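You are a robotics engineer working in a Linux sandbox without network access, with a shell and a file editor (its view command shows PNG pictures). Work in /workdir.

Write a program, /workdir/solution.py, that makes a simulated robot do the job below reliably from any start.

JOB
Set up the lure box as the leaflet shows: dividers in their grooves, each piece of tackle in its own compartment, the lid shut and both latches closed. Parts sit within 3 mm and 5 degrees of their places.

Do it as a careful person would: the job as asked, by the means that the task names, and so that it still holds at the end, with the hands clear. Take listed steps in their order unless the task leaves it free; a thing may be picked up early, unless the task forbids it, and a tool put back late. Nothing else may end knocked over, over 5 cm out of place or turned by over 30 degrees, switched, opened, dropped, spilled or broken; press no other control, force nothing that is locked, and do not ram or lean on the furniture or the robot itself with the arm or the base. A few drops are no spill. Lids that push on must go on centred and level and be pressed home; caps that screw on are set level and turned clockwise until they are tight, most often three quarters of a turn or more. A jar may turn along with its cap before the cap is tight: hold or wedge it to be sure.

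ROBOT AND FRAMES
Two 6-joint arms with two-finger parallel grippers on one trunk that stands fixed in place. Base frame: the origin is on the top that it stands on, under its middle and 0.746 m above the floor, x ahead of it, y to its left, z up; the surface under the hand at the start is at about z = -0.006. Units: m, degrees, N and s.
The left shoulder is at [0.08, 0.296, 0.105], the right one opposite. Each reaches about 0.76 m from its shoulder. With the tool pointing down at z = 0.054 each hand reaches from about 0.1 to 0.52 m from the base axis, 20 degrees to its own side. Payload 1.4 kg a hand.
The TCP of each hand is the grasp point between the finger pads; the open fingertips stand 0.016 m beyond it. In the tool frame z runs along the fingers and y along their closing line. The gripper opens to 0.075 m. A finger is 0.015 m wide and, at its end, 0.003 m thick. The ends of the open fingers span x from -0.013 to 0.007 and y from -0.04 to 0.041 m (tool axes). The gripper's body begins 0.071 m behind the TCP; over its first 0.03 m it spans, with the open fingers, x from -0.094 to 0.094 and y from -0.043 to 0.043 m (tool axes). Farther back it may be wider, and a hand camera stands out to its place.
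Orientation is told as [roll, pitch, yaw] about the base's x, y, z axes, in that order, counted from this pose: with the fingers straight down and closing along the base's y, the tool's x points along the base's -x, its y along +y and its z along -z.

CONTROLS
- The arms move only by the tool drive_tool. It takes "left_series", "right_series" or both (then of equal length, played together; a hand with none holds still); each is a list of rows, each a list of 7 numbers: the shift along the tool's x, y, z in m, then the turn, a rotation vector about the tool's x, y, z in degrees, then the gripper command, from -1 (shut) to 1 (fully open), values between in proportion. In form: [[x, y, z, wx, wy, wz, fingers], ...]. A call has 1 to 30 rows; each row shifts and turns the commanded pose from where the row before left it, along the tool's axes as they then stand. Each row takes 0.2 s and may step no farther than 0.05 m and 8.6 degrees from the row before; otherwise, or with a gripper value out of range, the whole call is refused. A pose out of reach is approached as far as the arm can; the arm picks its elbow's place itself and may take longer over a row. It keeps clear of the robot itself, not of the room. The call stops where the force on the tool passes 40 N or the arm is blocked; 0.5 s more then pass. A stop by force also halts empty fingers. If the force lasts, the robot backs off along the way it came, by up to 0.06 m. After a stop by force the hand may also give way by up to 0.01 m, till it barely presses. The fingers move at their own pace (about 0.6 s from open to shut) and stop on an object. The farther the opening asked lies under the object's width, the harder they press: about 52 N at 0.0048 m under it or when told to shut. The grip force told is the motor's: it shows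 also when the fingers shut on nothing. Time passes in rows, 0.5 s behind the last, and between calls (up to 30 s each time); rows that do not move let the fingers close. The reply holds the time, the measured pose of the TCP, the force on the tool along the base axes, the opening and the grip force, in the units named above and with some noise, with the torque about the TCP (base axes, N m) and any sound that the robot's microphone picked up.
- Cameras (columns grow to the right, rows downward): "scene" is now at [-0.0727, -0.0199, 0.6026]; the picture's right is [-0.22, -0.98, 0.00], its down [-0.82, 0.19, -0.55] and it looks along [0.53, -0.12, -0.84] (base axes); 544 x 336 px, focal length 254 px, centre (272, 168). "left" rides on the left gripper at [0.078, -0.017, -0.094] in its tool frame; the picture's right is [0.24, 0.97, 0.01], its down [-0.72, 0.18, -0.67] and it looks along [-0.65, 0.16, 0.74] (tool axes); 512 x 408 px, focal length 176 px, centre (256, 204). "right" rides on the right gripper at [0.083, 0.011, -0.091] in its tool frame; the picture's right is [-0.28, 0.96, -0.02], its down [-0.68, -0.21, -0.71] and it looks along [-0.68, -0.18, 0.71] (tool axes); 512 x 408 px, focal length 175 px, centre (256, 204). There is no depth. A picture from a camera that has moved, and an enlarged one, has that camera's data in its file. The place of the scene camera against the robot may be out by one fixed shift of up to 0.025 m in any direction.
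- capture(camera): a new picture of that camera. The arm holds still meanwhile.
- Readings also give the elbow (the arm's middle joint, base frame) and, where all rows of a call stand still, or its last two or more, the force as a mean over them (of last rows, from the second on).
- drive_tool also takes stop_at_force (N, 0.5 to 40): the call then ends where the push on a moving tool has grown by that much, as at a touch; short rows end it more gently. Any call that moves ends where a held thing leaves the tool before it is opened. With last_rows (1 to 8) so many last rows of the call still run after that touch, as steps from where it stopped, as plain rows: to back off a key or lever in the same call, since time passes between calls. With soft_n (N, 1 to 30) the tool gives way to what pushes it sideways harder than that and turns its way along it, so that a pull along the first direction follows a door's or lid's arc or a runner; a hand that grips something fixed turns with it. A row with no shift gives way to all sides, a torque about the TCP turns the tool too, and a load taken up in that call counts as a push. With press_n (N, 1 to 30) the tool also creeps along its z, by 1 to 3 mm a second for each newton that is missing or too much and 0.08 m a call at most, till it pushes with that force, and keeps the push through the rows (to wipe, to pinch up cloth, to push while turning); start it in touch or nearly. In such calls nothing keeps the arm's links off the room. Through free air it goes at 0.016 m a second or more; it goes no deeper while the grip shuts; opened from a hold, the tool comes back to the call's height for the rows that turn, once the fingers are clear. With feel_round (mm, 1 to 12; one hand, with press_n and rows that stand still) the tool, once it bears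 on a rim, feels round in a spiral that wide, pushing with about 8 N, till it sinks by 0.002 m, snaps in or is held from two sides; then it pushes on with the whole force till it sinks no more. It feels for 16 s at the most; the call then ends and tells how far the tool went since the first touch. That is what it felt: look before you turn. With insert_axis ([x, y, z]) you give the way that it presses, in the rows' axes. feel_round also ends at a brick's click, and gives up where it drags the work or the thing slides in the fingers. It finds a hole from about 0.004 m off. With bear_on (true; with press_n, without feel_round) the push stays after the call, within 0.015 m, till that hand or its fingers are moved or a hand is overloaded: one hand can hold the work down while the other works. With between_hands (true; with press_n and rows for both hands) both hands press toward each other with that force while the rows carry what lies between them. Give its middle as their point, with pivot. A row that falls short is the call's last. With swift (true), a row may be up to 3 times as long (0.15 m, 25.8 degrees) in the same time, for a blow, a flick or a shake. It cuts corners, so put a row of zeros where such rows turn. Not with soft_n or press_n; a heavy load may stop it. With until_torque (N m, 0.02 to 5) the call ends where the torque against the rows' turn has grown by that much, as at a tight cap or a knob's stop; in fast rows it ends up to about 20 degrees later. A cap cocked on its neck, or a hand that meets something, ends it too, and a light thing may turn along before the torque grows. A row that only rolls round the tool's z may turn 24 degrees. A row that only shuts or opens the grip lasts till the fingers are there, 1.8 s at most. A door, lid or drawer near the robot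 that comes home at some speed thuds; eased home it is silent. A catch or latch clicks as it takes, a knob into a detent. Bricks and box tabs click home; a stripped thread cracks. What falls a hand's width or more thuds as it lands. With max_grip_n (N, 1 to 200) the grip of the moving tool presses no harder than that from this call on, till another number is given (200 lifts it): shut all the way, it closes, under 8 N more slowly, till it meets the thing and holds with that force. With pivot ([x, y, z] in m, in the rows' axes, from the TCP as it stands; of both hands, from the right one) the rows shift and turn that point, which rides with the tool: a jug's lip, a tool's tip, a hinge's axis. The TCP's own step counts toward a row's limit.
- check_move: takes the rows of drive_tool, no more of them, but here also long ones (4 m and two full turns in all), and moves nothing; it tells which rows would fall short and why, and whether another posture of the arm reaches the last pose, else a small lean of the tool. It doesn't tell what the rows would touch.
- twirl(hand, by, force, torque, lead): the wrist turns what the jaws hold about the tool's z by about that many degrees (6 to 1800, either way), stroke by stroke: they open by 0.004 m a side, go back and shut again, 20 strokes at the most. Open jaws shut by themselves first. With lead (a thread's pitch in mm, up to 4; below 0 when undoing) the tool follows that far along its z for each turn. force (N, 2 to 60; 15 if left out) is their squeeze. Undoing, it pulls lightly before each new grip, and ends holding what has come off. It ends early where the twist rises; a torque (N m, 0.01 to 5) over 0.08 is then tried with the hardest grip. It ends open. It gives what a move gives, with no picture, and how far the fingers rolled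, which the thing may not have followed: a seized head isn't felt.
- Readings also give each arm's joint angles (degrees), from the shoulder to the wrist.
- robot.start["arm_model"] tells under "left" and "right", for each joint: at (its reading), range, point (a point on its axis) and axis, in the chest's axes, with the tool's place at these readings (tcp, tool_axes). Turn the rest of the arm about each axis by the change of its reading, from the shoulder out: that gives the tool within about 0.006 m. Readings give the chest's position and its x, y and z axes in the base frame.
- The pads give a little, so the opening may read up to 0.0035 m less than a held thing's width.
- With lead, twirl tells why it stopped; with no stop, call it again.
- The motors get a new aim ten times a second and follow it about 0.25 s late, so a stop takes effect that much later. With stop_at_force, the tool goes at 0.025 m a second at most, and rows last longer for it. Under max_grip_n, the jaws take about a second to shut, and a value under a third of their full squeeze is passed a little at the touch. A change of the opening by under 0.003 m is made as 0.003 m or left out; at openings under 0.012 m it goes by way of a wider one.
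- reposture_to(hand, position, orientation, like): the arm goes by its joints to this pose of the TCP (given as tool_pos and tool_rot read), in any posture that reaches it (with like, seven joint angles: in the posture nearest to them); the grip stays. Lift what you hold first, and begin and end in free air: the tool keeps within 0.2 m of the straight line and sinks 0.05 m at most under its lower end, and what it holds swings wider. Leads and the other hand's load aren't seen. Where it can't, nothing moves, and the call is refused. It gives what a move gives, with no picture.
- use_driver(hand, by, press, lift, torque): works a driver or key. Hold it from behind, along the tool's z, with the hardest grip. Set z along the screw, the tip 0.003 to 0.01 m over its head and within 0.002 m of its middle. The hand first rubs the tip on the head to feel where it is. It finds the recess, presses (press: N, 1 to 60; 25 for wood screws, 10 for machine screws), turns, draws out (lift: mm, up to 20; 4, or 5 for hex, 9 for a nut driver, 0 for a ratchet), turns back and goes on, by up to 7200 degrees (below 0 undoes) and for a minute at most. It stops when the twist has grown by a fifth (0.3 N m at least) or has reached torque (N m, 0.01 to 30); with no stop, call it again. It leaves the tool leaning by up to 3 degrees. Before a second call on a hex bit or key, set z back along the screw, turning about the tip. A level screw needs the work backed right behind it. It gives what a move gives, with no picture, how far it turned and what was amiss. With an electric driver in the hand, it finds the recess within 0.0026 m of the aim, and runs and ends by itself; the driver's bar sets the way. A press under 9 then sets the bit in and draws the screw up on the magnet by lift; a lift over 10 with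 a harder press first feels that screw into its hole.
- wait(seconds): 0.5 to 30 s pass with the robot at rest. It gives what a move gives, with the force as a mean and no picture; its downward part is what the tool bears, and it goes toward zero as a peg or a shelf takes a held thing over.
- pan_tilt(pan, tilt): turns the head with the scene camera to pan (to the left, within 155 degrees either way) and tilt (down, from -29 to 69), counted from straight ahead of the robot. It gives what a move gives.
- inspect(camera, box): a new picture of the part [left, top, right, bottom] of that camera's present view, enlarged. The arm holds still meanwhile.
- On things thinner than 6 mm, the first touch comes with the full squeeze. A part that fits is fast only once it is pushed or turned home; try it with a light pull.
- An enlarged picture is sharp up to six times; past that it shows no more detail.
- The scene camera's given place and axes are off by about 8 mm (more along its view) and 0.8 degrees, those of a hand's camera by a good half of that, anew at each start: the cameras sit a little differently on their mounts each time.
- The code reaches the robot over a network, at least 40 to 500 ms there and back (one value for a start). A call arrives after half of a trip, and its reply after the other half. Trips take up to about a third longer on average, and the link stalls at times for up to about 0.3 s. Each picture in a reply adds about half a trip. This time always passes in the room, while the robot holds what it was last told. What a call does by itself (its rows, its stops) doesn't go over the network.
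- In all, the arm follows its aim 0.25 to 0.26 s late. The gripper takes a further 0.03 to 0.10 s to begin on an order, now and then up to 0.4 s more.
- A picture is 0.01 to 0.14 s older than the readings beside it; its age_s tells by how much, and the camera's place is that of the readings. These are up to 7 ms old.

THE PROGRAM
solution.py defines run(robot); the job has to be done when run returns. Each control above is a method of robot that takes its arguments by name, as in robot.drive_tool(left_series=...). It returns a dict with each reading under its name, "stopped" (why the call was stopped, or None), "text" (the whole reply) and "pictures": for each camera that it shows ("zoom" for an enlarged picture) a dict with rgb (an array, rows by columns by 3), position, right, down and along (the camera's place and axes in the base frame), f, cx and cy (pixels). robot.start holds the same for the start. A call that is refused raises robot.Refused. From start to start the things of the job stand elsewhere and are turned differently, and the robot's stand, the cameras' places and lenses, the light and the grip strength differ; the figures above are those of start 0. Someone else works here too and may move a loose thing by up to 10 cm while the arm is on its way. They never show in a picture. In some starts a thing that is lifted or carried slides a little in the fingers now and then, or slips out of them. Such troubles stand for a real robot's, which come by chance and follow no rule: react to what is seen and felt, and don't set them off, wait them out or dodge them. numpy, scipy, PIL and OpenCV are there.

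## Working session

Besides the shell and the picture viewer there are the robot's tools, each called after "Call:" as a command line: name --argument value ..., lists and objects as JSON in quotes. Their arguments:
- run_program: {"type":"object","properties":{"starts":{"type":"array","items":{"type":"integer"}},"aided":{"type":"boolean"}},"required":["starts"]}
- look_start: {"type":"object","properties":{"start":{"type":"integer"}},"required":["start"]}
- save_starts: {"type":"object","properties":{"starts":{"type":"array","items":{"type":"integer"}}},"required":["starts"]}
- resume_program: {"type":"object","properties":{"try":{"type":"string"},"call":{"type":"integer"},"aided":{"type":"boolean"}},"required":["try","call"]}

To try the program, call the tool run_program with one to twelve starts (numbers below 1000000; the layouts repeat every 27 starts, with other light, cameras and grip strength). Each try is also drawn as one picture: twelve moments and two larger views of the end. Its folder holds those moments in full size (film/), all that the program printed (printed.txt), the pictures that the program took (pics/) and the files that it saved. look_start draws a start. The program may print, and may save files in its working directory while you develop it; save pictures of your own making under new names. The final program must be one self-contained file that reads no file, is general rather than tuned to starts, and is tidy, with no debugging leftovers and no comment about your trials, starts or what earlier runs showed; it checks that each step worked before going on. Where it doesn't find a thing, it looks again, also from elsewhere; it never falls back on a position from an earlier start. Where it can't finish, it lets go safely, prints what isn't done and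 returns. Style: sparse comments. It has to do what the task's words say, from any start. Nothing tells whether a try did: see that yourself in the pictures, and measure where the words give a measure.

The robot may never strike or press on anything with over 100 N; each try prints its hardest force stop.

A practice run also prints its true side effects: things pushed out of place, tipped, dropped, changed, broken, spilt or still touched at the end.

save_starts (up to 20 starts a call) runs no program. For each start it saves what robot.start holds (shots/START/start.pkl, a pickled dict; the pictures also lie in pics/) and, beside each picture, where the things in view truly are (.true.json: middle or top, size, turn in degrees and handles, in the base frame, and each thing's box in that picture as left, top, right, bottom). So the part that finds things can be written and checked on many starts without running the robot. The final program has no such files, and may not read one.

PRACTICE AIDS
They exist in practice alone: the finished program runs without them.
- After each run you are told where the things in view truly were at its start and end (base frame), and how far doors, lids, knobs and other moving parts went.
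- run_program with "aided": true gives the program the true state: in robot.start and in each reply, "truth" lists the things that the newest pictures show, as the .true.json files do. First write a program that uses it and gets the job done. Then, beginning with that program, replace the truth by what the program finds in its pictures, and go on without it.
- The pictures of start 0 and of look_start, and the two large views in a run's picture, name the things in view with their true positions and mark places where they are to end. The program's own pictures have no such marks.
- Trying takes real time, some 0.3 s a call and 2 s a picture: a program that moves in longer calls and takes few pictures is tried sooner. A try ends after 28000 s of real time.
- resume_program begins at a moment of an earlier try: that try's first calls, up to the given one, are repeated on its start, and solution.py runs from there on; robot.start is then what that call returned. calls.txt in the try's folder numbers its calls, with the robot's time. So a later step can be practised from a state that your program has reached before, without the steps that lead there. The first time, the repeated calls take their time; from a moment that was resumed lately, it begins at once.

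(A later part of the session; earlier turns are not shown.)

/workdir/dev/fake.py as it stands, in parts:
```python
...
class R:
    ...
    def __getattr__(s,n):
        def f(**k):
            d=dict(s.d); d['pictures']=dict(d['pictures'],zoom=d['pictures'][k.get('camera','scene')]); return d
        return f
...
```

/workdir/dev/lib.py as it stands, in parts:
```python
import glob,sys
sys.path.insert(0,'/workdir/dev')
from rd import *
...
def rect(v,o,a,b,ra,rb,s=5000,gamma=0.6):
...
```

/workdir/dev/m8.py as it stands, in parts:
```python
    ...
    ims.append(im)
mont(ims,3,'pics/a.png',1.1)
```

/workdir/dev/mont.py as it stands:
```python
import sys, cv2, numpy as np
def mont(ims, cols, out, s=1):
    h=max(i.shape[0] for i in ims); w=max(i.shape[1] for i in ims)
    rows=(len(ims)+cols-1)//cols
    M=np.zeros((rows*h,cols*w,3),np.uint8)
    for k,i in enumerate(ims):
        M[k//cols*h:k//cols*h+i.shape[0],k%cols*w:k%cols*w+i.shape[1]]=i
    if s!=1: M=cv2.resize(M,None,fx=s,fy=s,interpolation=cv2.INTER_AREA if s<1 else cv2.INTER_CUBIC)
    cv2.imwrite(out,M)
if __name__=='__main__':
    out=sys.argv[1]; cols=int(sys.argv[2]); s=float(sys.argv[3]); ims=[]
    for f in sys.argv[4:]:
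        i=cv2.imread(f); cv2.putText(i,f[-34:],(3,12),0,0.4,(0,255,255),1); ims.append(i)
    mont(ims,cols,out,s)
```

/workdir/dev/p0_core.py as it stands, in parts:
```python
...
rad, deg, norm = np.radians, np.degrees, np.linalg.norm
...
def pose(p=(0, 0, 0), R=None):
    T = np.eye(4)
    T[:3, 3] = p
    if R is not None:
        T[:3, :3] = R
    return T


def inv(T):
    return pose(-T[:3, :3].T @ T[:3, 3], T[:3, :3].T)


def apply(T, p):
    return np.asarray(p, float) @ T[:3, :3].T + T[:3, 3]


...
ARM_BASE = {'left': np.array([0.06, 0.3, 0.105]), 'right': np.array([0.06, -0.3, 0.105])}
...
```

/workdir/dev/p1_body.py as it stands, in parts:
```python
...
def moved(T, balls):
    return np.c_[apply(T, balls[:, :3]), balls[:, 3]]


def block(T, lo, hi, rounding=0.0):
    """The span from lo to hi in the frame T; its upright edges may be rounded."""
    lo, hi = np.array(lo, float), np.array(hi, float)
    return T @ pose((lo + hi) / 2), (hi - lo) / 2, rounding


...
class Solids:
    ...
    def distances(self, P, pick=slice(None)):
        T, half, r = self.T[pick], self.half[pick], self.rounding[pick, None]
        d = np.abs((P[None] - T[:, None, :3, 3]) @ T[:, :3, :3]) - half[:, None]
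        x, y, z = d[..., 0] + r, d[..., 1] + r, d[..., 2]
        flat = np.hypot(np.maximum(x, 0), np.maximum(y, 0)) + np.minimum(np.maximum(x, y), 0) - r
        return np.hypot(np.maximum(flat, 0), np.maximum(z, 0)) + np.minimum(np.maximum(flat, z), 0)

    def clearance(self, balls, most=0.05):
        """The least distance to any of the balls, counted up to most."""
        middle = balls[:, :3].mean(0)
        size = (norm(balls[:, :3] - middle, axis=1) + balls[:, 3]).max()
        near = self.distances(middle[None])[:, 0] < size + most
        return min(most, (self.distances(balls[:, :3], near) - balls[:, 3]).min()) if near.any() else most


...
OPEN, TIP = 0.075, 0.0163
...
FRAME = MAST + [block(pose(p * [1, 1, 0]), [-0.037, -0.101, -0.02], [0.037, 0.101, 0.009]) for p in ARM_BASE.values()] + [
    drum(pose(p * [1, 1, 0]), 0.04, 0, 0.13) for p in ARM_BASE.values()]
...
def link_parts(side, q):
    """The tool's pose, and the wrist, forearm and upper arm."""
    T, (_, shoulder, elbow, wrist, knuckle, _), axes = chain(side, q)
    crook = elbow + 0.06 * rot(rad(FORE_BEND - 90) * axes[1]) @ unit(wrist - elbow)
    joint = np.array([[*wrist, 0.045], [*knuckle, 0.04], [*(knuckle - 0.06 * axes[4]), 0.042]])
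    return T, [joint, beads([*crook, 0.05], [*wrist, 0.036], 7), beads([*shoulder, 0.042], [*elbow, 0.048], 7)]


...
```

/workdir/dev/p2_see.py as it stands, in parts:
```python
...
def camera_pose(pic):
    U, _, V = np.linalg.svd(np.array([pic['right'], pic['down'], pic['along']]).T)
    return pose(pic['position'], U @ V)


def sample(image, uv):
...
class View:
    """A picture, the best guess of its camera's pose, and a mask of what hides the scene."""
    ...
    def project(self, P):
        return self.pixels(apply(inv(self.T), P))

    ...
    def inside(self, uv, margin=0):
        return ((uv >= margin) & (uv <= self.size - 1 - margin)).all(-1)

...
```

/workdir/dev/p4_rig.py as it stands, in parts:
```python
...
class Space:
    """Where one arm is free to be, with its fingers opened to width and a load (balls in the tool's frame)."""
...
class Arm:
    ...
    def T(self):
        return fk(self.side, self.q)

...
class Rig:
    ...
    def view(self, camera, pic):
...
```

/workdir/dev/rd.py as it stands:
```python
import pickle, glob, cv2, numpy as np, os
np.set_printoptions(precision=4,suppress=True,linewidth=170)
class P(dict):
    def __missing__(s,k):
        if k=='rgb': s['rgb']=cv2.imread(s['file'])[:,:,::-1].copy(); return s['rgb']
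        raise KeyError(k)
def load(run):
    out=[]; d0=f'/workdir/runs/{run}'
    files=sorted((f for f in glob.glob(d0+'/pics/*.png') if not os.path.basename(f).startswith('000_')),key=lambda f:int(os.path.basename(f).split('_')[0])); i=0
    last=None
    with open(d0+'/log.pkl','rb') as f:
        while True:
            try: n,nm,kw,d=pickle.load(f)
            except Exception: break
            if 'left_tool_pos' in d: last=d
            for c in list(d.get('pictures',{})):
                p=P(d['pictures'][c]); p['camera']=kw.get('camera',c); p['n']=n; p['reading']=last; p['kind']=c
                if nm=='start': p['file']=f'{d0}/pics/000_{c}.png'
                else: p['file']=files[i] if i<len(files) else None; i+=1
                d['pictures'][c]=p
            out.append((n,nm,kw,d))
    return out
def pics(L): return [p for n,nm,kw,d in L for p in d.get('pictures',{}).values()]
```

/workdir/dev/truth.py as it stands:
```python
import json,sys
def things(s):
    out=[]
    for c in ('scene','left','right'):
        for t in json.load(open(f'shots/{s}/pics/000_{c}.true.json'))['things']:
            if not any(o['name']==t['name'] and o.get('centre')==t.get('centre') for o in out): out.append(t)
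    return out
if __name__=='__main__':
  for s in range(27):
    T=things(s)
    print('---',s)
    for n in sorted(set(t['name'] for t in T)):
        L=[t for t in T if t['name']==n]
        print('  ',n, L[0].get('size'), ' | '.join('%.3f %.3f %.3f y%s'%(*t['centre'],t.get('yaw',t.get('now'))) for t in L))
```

```bash
cd /workdir && cat >> dev/lib.py <<'E'


class Replay:
    """feeds a logged run's replies back in order"""
    class Refused(Exception): pass
    class End(Exception): pass
    def __init__(s,run,strict=True):
        s.L=[e for e in load(run) if not e[1].startswith('note:')]; s.start=s.L[0][3]; s.i=0; s.strict=strict
    def note(s,*a,**k): pass
    def __getattr__(s,name):
        def call(**kw):
            s.i+=1
            if s.i>=len(s.L): raise s.End()
            n,nm,k,d=s.L[s.i]
            if nm!=name: raise s.End(f'call {n}: logged {nm}, asked {name}')
            return d
        return call

def views_of(run):
    """every picture of a run as a View, with the uncalibrated rig"""
    R=Replay(run); rig=Rig(R); out=[]
    for n,nm,kw,d in R.L[1:]:
        rig.call(nm,**kw)
        for c,p in d.get('pictures',{}).items():
            v=rig.view(p['camera'],p); v.n=n; v.truth=d.get('truth'); v.call=nm; out.append(v)
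    return rig,out

def show(v,hid=True):
    im=v.rgb[:,:,::-1].clip(0,255).astype('u1').copy()
    if hid: cv2.drawContours(im,cv2.findContours(v.hidden,cv2.RETR_LIST,cv2.CHAIN_APPROX_NONE)[0],-1,(0,255,255),1)
    return im
E
cat > /tmp/a.py <<'E'
import sys; sys.path.insert(0,'/workdir/dev')
from lib import *
L=load('018_start0')
print([(n,nm,list(d.get('pictures',{}))) for n,nm,kw,d in L[:22]])
rig,V=views_of('018_start0')
mont([show(v) for v in V if v.call=='capture'],3,'pics/a.png')
S=Space('right',[block(pose(),[-2,-2,-1],[2,2,-0.006])],OPEN)
rows=[]
for a,b in zip(L,L[1:]):
    if b[1]=='note:check':
        q=b[2]['q']; t=a[3]['text']; T,(wrist,fore,upper)=link_parts('right',q); hand=np.vstack([moved(T,S.hand),wrist+[0,0,0,.005]])
        A,d=upper[0,:3],upper[-1,:3]-upper[0,:3]; nr=A+np.clip((hand[:,:3]-A)@d/(d@d),0,1)[:,None]*d
        du=(norm(hand[:,:3]-nr,axis=1)-hand[:,3]); 
        D=Solids(FRAME).distances(hand[:,:3])-hand[:,3]; k=np.unravel_index(D.argmin(),D.shape)
        rows.append((D.min(),k[0],k[1],du.min()-.036,du.argmin(),Solids(FRAME).clearance(fore),t[:200],q))
import collections
print(collections.Counter(re.sub(r'[\d.]+','#',r[6]) for r in rows).most_common(8))
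pickle.dump(rows,open('/tmp/chk.pkl','wb'))
E
python3 /tmp/a.py
```

```text
[(0, 'start', ['scene', 'right', 'left']), (1, 'drive_tool', []), (2, 'drive_tool', []), (3, 'pan_tilt', []), (4, 'capture', ['scene']), (5, 'pan_tilt', []), (6, 'capture', ['scene']), (7, 'pan_tilt', []), (8, 'capture', ['scene']), (9, 'pan_tilt', []), (10, 'capture', ['scene']), (11, 'pan_tilt', []), (12, 'capture', ['scene']), (13, 'drive_tool', []), (14, 'pan_tilt', []), (15, 'capture', ['scene']), (16, 'pan_tilt', []), (17, 'capture', ['scene']), (18, 'drive_tool', []), (19, 'check_move', []), (19, 'note:check', []), (20, 'check_move', [])]
[('every row is in reach', 184), ("right hand would fall short: row # (row #: the arm would meet the robot's body; short by # m and # degrees; no clear posture reaches the last pose from here; it does with the tool turned by [-#", 41), ("right hand would fall short: row # (row #: the arm would meet the robot's body; short by # m and # degrees; no clear posture reaches the last pose from here)", 14), ("right hand would fall short: row # (row #: the arm would meet the robot's body; short by # m and # degrees; no clear posture reaches the last pose from here; it does with the tool turned by [#", 13), ("right hand would fall short: row # (row #: the arm would meet the robot's body; short by # m and # degrees; another posture of the arm reaches the last pose)", 3), ("right hand would fall short: row #, # (row #: the arm would meet the robot's body; short by # m and # degrees; no clear posture reaches the last pose from here)", 3), ("right hand would fall short: row #, # (row #: the arm would meet the robot's body; short by # m and # degrees; no clear posture reaches the last pose from here; it does with the tool turned by [", 1), ("right hand would fall short: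 row # (row #: the arm would meet the robot's body; short by # m and # degrees; no clear posture reaches the last pose from here; it does with the tool turned by [#,", 1)]
```

View /workdir/pics/a.png

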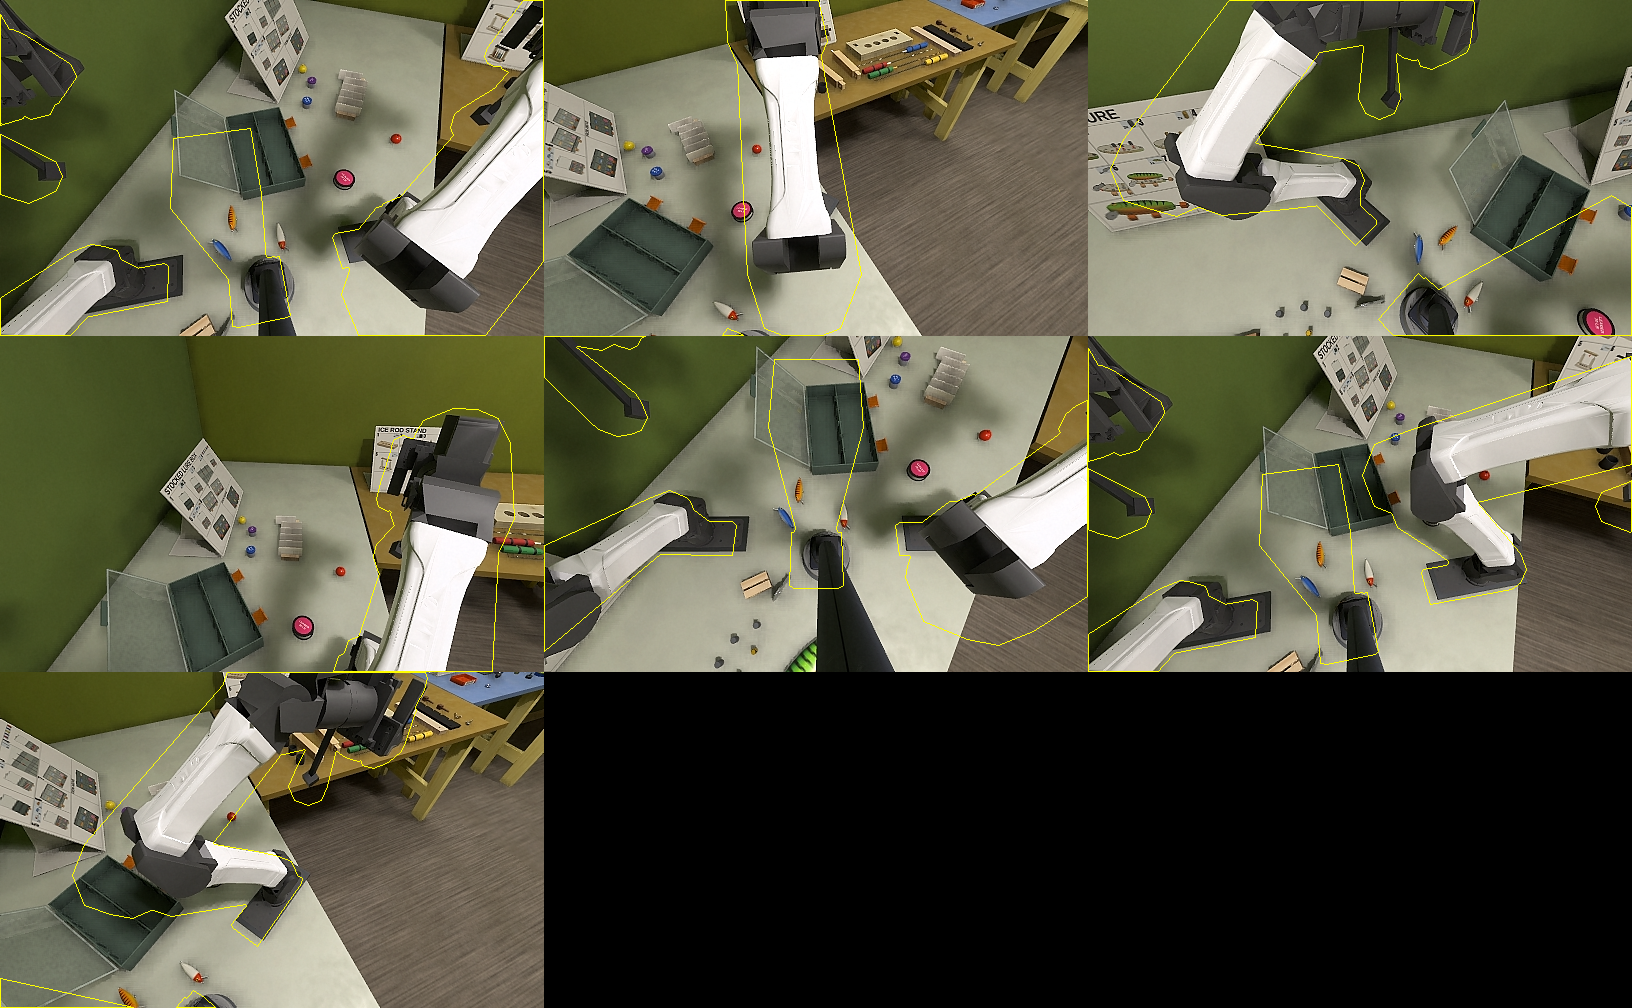

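```bash
cd /workdir && cat > /tmp/b.py <<'E'
import pickle,numpy as np
np.set_printoptions(precision=0,suppress=True)
rows=pickle.load(open('/tmp/chk.pkl','rb'))
import collections
G=collections.defaultdict(list)
for f,kb,ball,du,ub,fo,t,q in rows:
    ok=t.startswith('every'); m=min(f,du,fo)
    G[('frame%d'%kb) if m==f else 'upper' if m==du else 'fore'].append((round(m*1e3),ok,ball if m==f else ub))
for k,v in G.items(): print(k,' '.join('%d%s'%(a,'' if ok else 'X(%d)'%b) for a,ok,b in sorted(v)))
E
python3 /tmp/b.py; ls runs/018_start0/film; python3 dev/mont.py pics/a.png 2 0.8 $(ls runs/018_start0/film/* | tail -2)
```

```text
frame0 3 5X(48) 5X(96) 6 21 30
upper -58X(129) -47X(129) -42X(129) -36X(129) -34X(129) -30X(129) -22X(103) -22X(129) -21X(94) -21X(102) -20X(102) -20X(129) -17X(47) -17X(129) -16X(94) -16X(129) -14X(103) -14X(110) -14 -13X(43) -13X(107) -13 -12X(100) -12X(114) -12 -11X(105) -11X(116) -9X(100) -9X(101) -9X(103) -9X(105) -9X(129) -8X(83) -8X(129) -8 -8 -7 -7 -5X(96) -5X(102) -4X(47) -4 -3X(99) -3X(119) -3 -3 -1 0X(113) 1X(107) 1X(131) 1 1 2X(101) 2X(107) 2X(129) 2 3X(103) 3 3 3 4X(95) 4 4 5X(92) 5X(97) 5 5 5 6X(47) 6X(104) 6 6 6 6 7X(99) 7X(101) 7X(129) 8 8 9X(36) 9X(105) 9 9 10X(116) 10 10 10 11 11 11 12 13 13 13 14 14 15X(92) 15X(129) 15 15 15 15 15 16 16 16 16 16 17X(108) 17 18 19 19 19 19 20X(119) 20 20 20 20 20 20 21 22 22 23 23 23 23 23 24 24 24 24 25 26 27 27 27 28 28 28 28 29 29 30 30 30 30 31 31 31
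frame2 -10 -10 -9 -8 -6 -6 -5 -5 -5 -5 -4 -2 -1 0 1 4 4 5 6 6 9 11 11 12 13 13 13 13 14 14 15 15 17 17 18 19 21 22 22 24 24 27 27 27 28 28 29 31
frame1 -13X(106) -11 -11 -10 -10 -9 -8X(0) -5 -3 10 12 14 14 15 18 20 20 20 20 21 26 27 28 29 30
frame6 -7X(129) -7X(129) -6X(129) 0 2X(129) 5X(102) 10 10 12X(126) 15
fore -51 -49 -44 -41X(130) -40 -37X(129) -10X(130) -9 -5 3 4 11 21
frame4 3X(0) 3X(129) 7X(3) 13X(48) 22
frame5 20X(92)
00_0s.png
01_8s.png
02_13s.png
03_18s.png
04_24s.png
05_34s.png
06_45s.png
07_55s.png
08_65s.png
09_75s.png
10_86s.png
11_91s.png
```

View /workdir/pics/a.png

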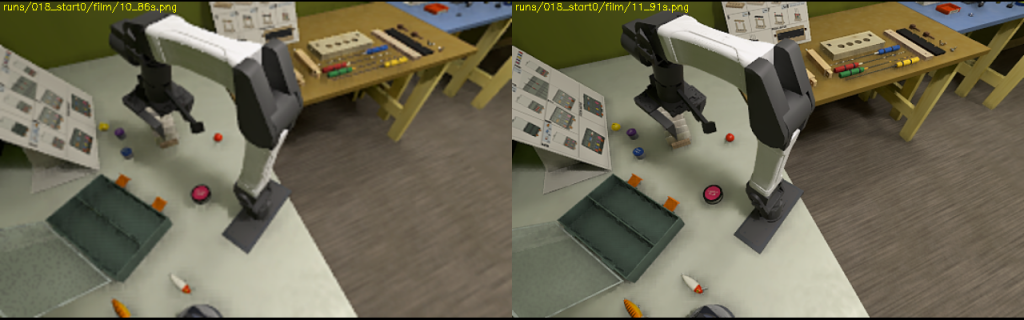

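```bash
cd /workdir && python3 -c "
import cv2
i=cv2.imread('runs/018_start0/film.png'); print(i.shape); h=i.shape[0]
cv2.imwrite('pics/a.png',i[int(h*0.55):])
"; python3 dev/mont.py pics/b.png 3 1 shots/{3,7,11}/pics/000_left.png
```

```text
(1000, 1280, 3)
```

View /workdir/pics/a.png

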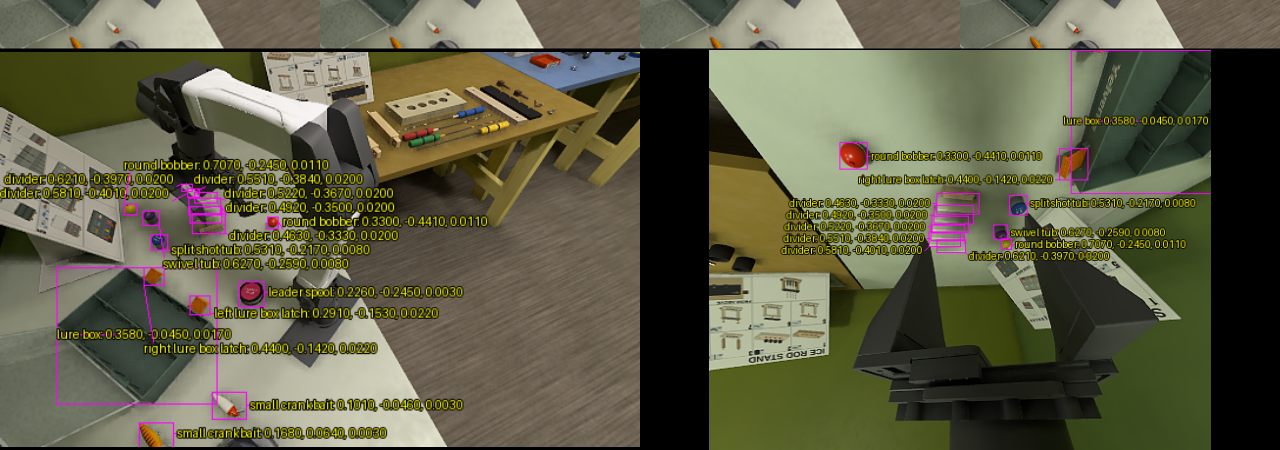

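```bash
cd /workdir && python3 dev/mont.py pics/a.png 5 0.72 shots/{108..134}/pics/000_scene.png shots/{136,139,146}/pics/000_scene.png
```

```text
(no output)
```

View /workdir/pics/a.png

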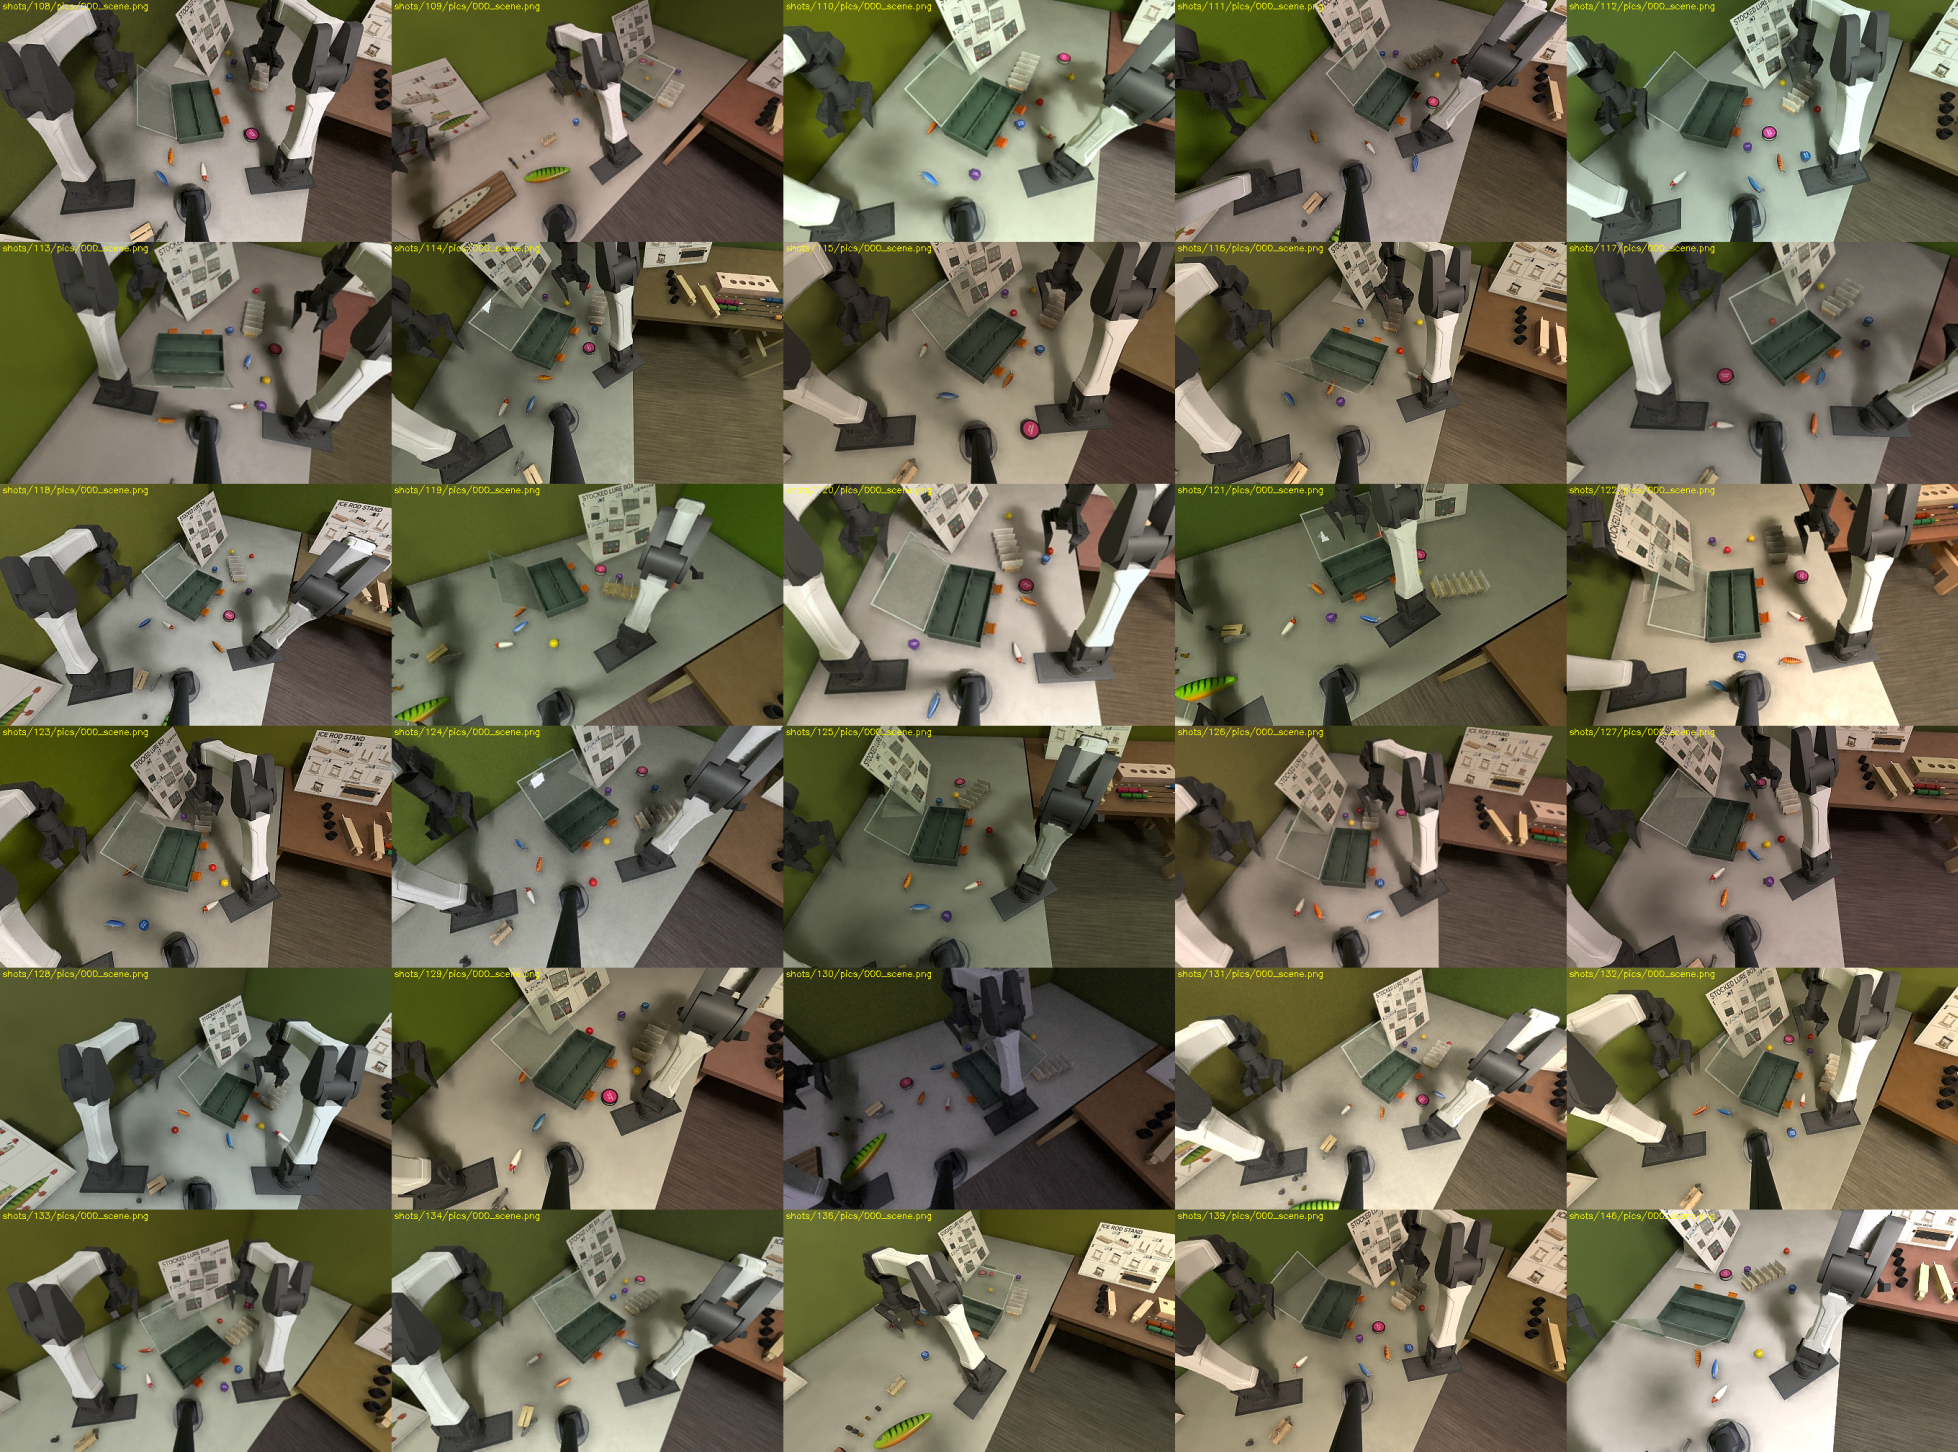

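```bash
cd /workdir && cat > /tmp/a.py <<'E'
import sys; sys.path.insert(0,'/workdir/dev')
from lib import *
import collections
C=collections.Counter()
for s in os.listdir('shots'):
    for t in truth.things(s): C[(t['name'],tuple(t.get('size',())))]+=1
print(C)
Ls=pickle.load(open('dev/layouts.pkl','rb'))
for s in range(108,148):
    o=Ls.get(s)
    if not o: continue
    D=[P for n,P in o['items'] if n=='divider']
    r=[(np.hypot(*(P[:2,3]-ARM_BASE['right'][:2])),abs((P[:3,3]-ARM_BASE['right'])@P[:3,0])) for P in D]
    print(s,len(D),' '.join('%.2f/%.2f'%x for x in (min(r),max(r))) if r else '',end=' | ')
E
python3 /tmp/a.py; cat runs/012_start0/calls.txt | head -0; python3 -c "
import json;print(json.load(open('/workdir/shots/0/pics/000_scene.true.json')).keys())"
```

```text
Counter({('divider', (0.003, 0.079, 0.039)): 438, ('small crankbait', (0.069, 0.024, 0.018)): 219, ('round bobber', (0.031, 0.031, 0.034)): 139, ('lure box', (0.27, 0.177, 0.045)): 73, ('split shot tub', (0.032, 0.032, 0.028)): 73, ('leader spool', (0.056, 0.056, 0.018)): 73, ('swivel tub', (0.032, 0.032, 0.028)): 71, ('right lure box latch', ()): 29, ('lure box lid', ()): 20, ('divider block', (0.2, 0.06, 0.018)): 16, ('left lure box latch', ()): 6, ('lead weight', (0.013, 0.013, 0.023)): 6, ('lure lower shell', (0.179, 0.053, 0.025)): 3, ('treble hook', (0.021, 0.055, 0.018)): 2})
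108 6 0.40/0.37 0.57/0.54 | 109 6 0.42/0.42 0.59/0.59 | 110 6 0.36/0.29 0.51/0.46 | 111 6 0.40/0.18 0.50/0.35 | 112 6 0.30/0.13 0.41/0.30 | 113 6 0.42/0.37 0.57/0.54 | 114 6 0.25/0.22 0.41/0.39 | 115 6 0.37/0.30 0.52/0.47 | 116 6 0.37/0.29 0.51/0.46 | 117 6 0.44/0.29 0.56/0.46 | 118 6 0.42/0.42 0.59/0.59 | 119 6 0.25/0.01 0.27/0.11 | 120 6 0.40/0.38 0.56/0.55 | 121 6 0.16/0.13 0.31/0.30 | 122 6 0.43/0.41 0.60/0.58 | 123 6 0.36/0.30 0.51/0.47 | 124 6 0.18/0.07 0.30/0.24 | 125 6 0.49/0.27 0.60/0.44 | 126 6 0.38/0.31 0.53/0.48 | 127 6 0.31/0.31 0.48/0.48 | 128 6 0.32/0.27 0.47/0.44 | 129 6 0.21/0.18 0.37/0.35 | 130 6 0.23/0.21 0.39/0.38 | 131 6 0.37/0.33 0.53/0.50 | 132 6 0.13/0.12 0.30/0.29 | 133 6 0.24/0.09 0.34/0.26 | 134 6 0.37/0.22 0.49/0.39 | 135 6 0.40/0.37 0.57/0.54 | 136 6 0.42/0.42 0.59/0.59 | 137 6 0.36/0.29 0.51/0.46 | 138 6 0.40/0.18 0.50/0.35 | 139 6 0.30/0.13 0.41/0.30 | 140 6 0.42/0.37 0.57/0.54 | 141 6 0.25/0.22 0.41/0.39 | 142 6 0.37/0.30 0.52/0.47 | 143 6 0.37/0.29 0.51/0.46 | 144 6 0.44/0.29 0.56/0.46 | 145 6 0.42/0.42 0.59/0.59 | 146 6 0.43/0.05 0.48/0.22 | 147 6 0.40/0.38 0.56/0.55 | dict_keys(['time_s', 'things'])
```

```bash
cd /workdir && cat > /tmp/a.py <<'E'
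import sys; sys.path.insert(0,'/workdir/dev')
from lib import *
ims=[]
for run in ('011_start0','011_start3','011_start17','011_start21'):
    best=[]
    for p in pics(load(run)):
        if p['kind']!='right': continue
        v=View(p,camera_pose(p)); P=np.array([[0,0,0],[-.08,0,.25]]); uv=v.project(P)
        if v.inside(uv,10).all() and (apply(inv(v.T),P)[:,2]>0).all(): best.append((-abs(v.T[1,3])/norm(v.T[:2,3]),len(best),v))
    for _,_,v in sorted(best)[:1]:
        ims.append(rect(v,[0,0,0],[1,0,0],[0,0,1],(-.22,.12),(-.03,.5),s=1000)); 
for i in ims: pass
def clean(v):
    A,B=np.meshgrid(np.arange(-.22,.12,.001),np.arange(.5,-.03,-.001))
    im=sample(v.rgb,v.project(np.dstack([A,0*A,B])))[:,:,::-1].astype('u1').copy()
    for x in np.arange(-.2,.11,.05):
        for z in np.arange(0,.5,.05): cv2.circle(im,(int((x+.22)*1e3),int((.5-z)*1e3)),2,(0,255,255) if abs(x)>.01 else (0,0,255),-1)
    return im
ims=[]
for run in ('011_start0','011_start3','011_start17','011_start21','012_start0'):
    best=[]
    for p in pics(load(run)):
        if p['kind']!='right': continue
        v=View(p,camera_pose(p)); P=np.array([[0,0,0],[-.04,0,.15]]); uv=v.project(P)
        if v.inside(uv,10).all() and (apply(inv(v.T),P)[:,2]>0).all(): best.append((-abs(v.T[1,3])/norm(v.T[:2,3]),len(best),v))
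    for _,_,v in sorted(best)[:1]: ims.append(clean(v))
mont(ims,5,'pics/a.png')
E
python3 /tmp/a.py
```

```text
(no output)
```

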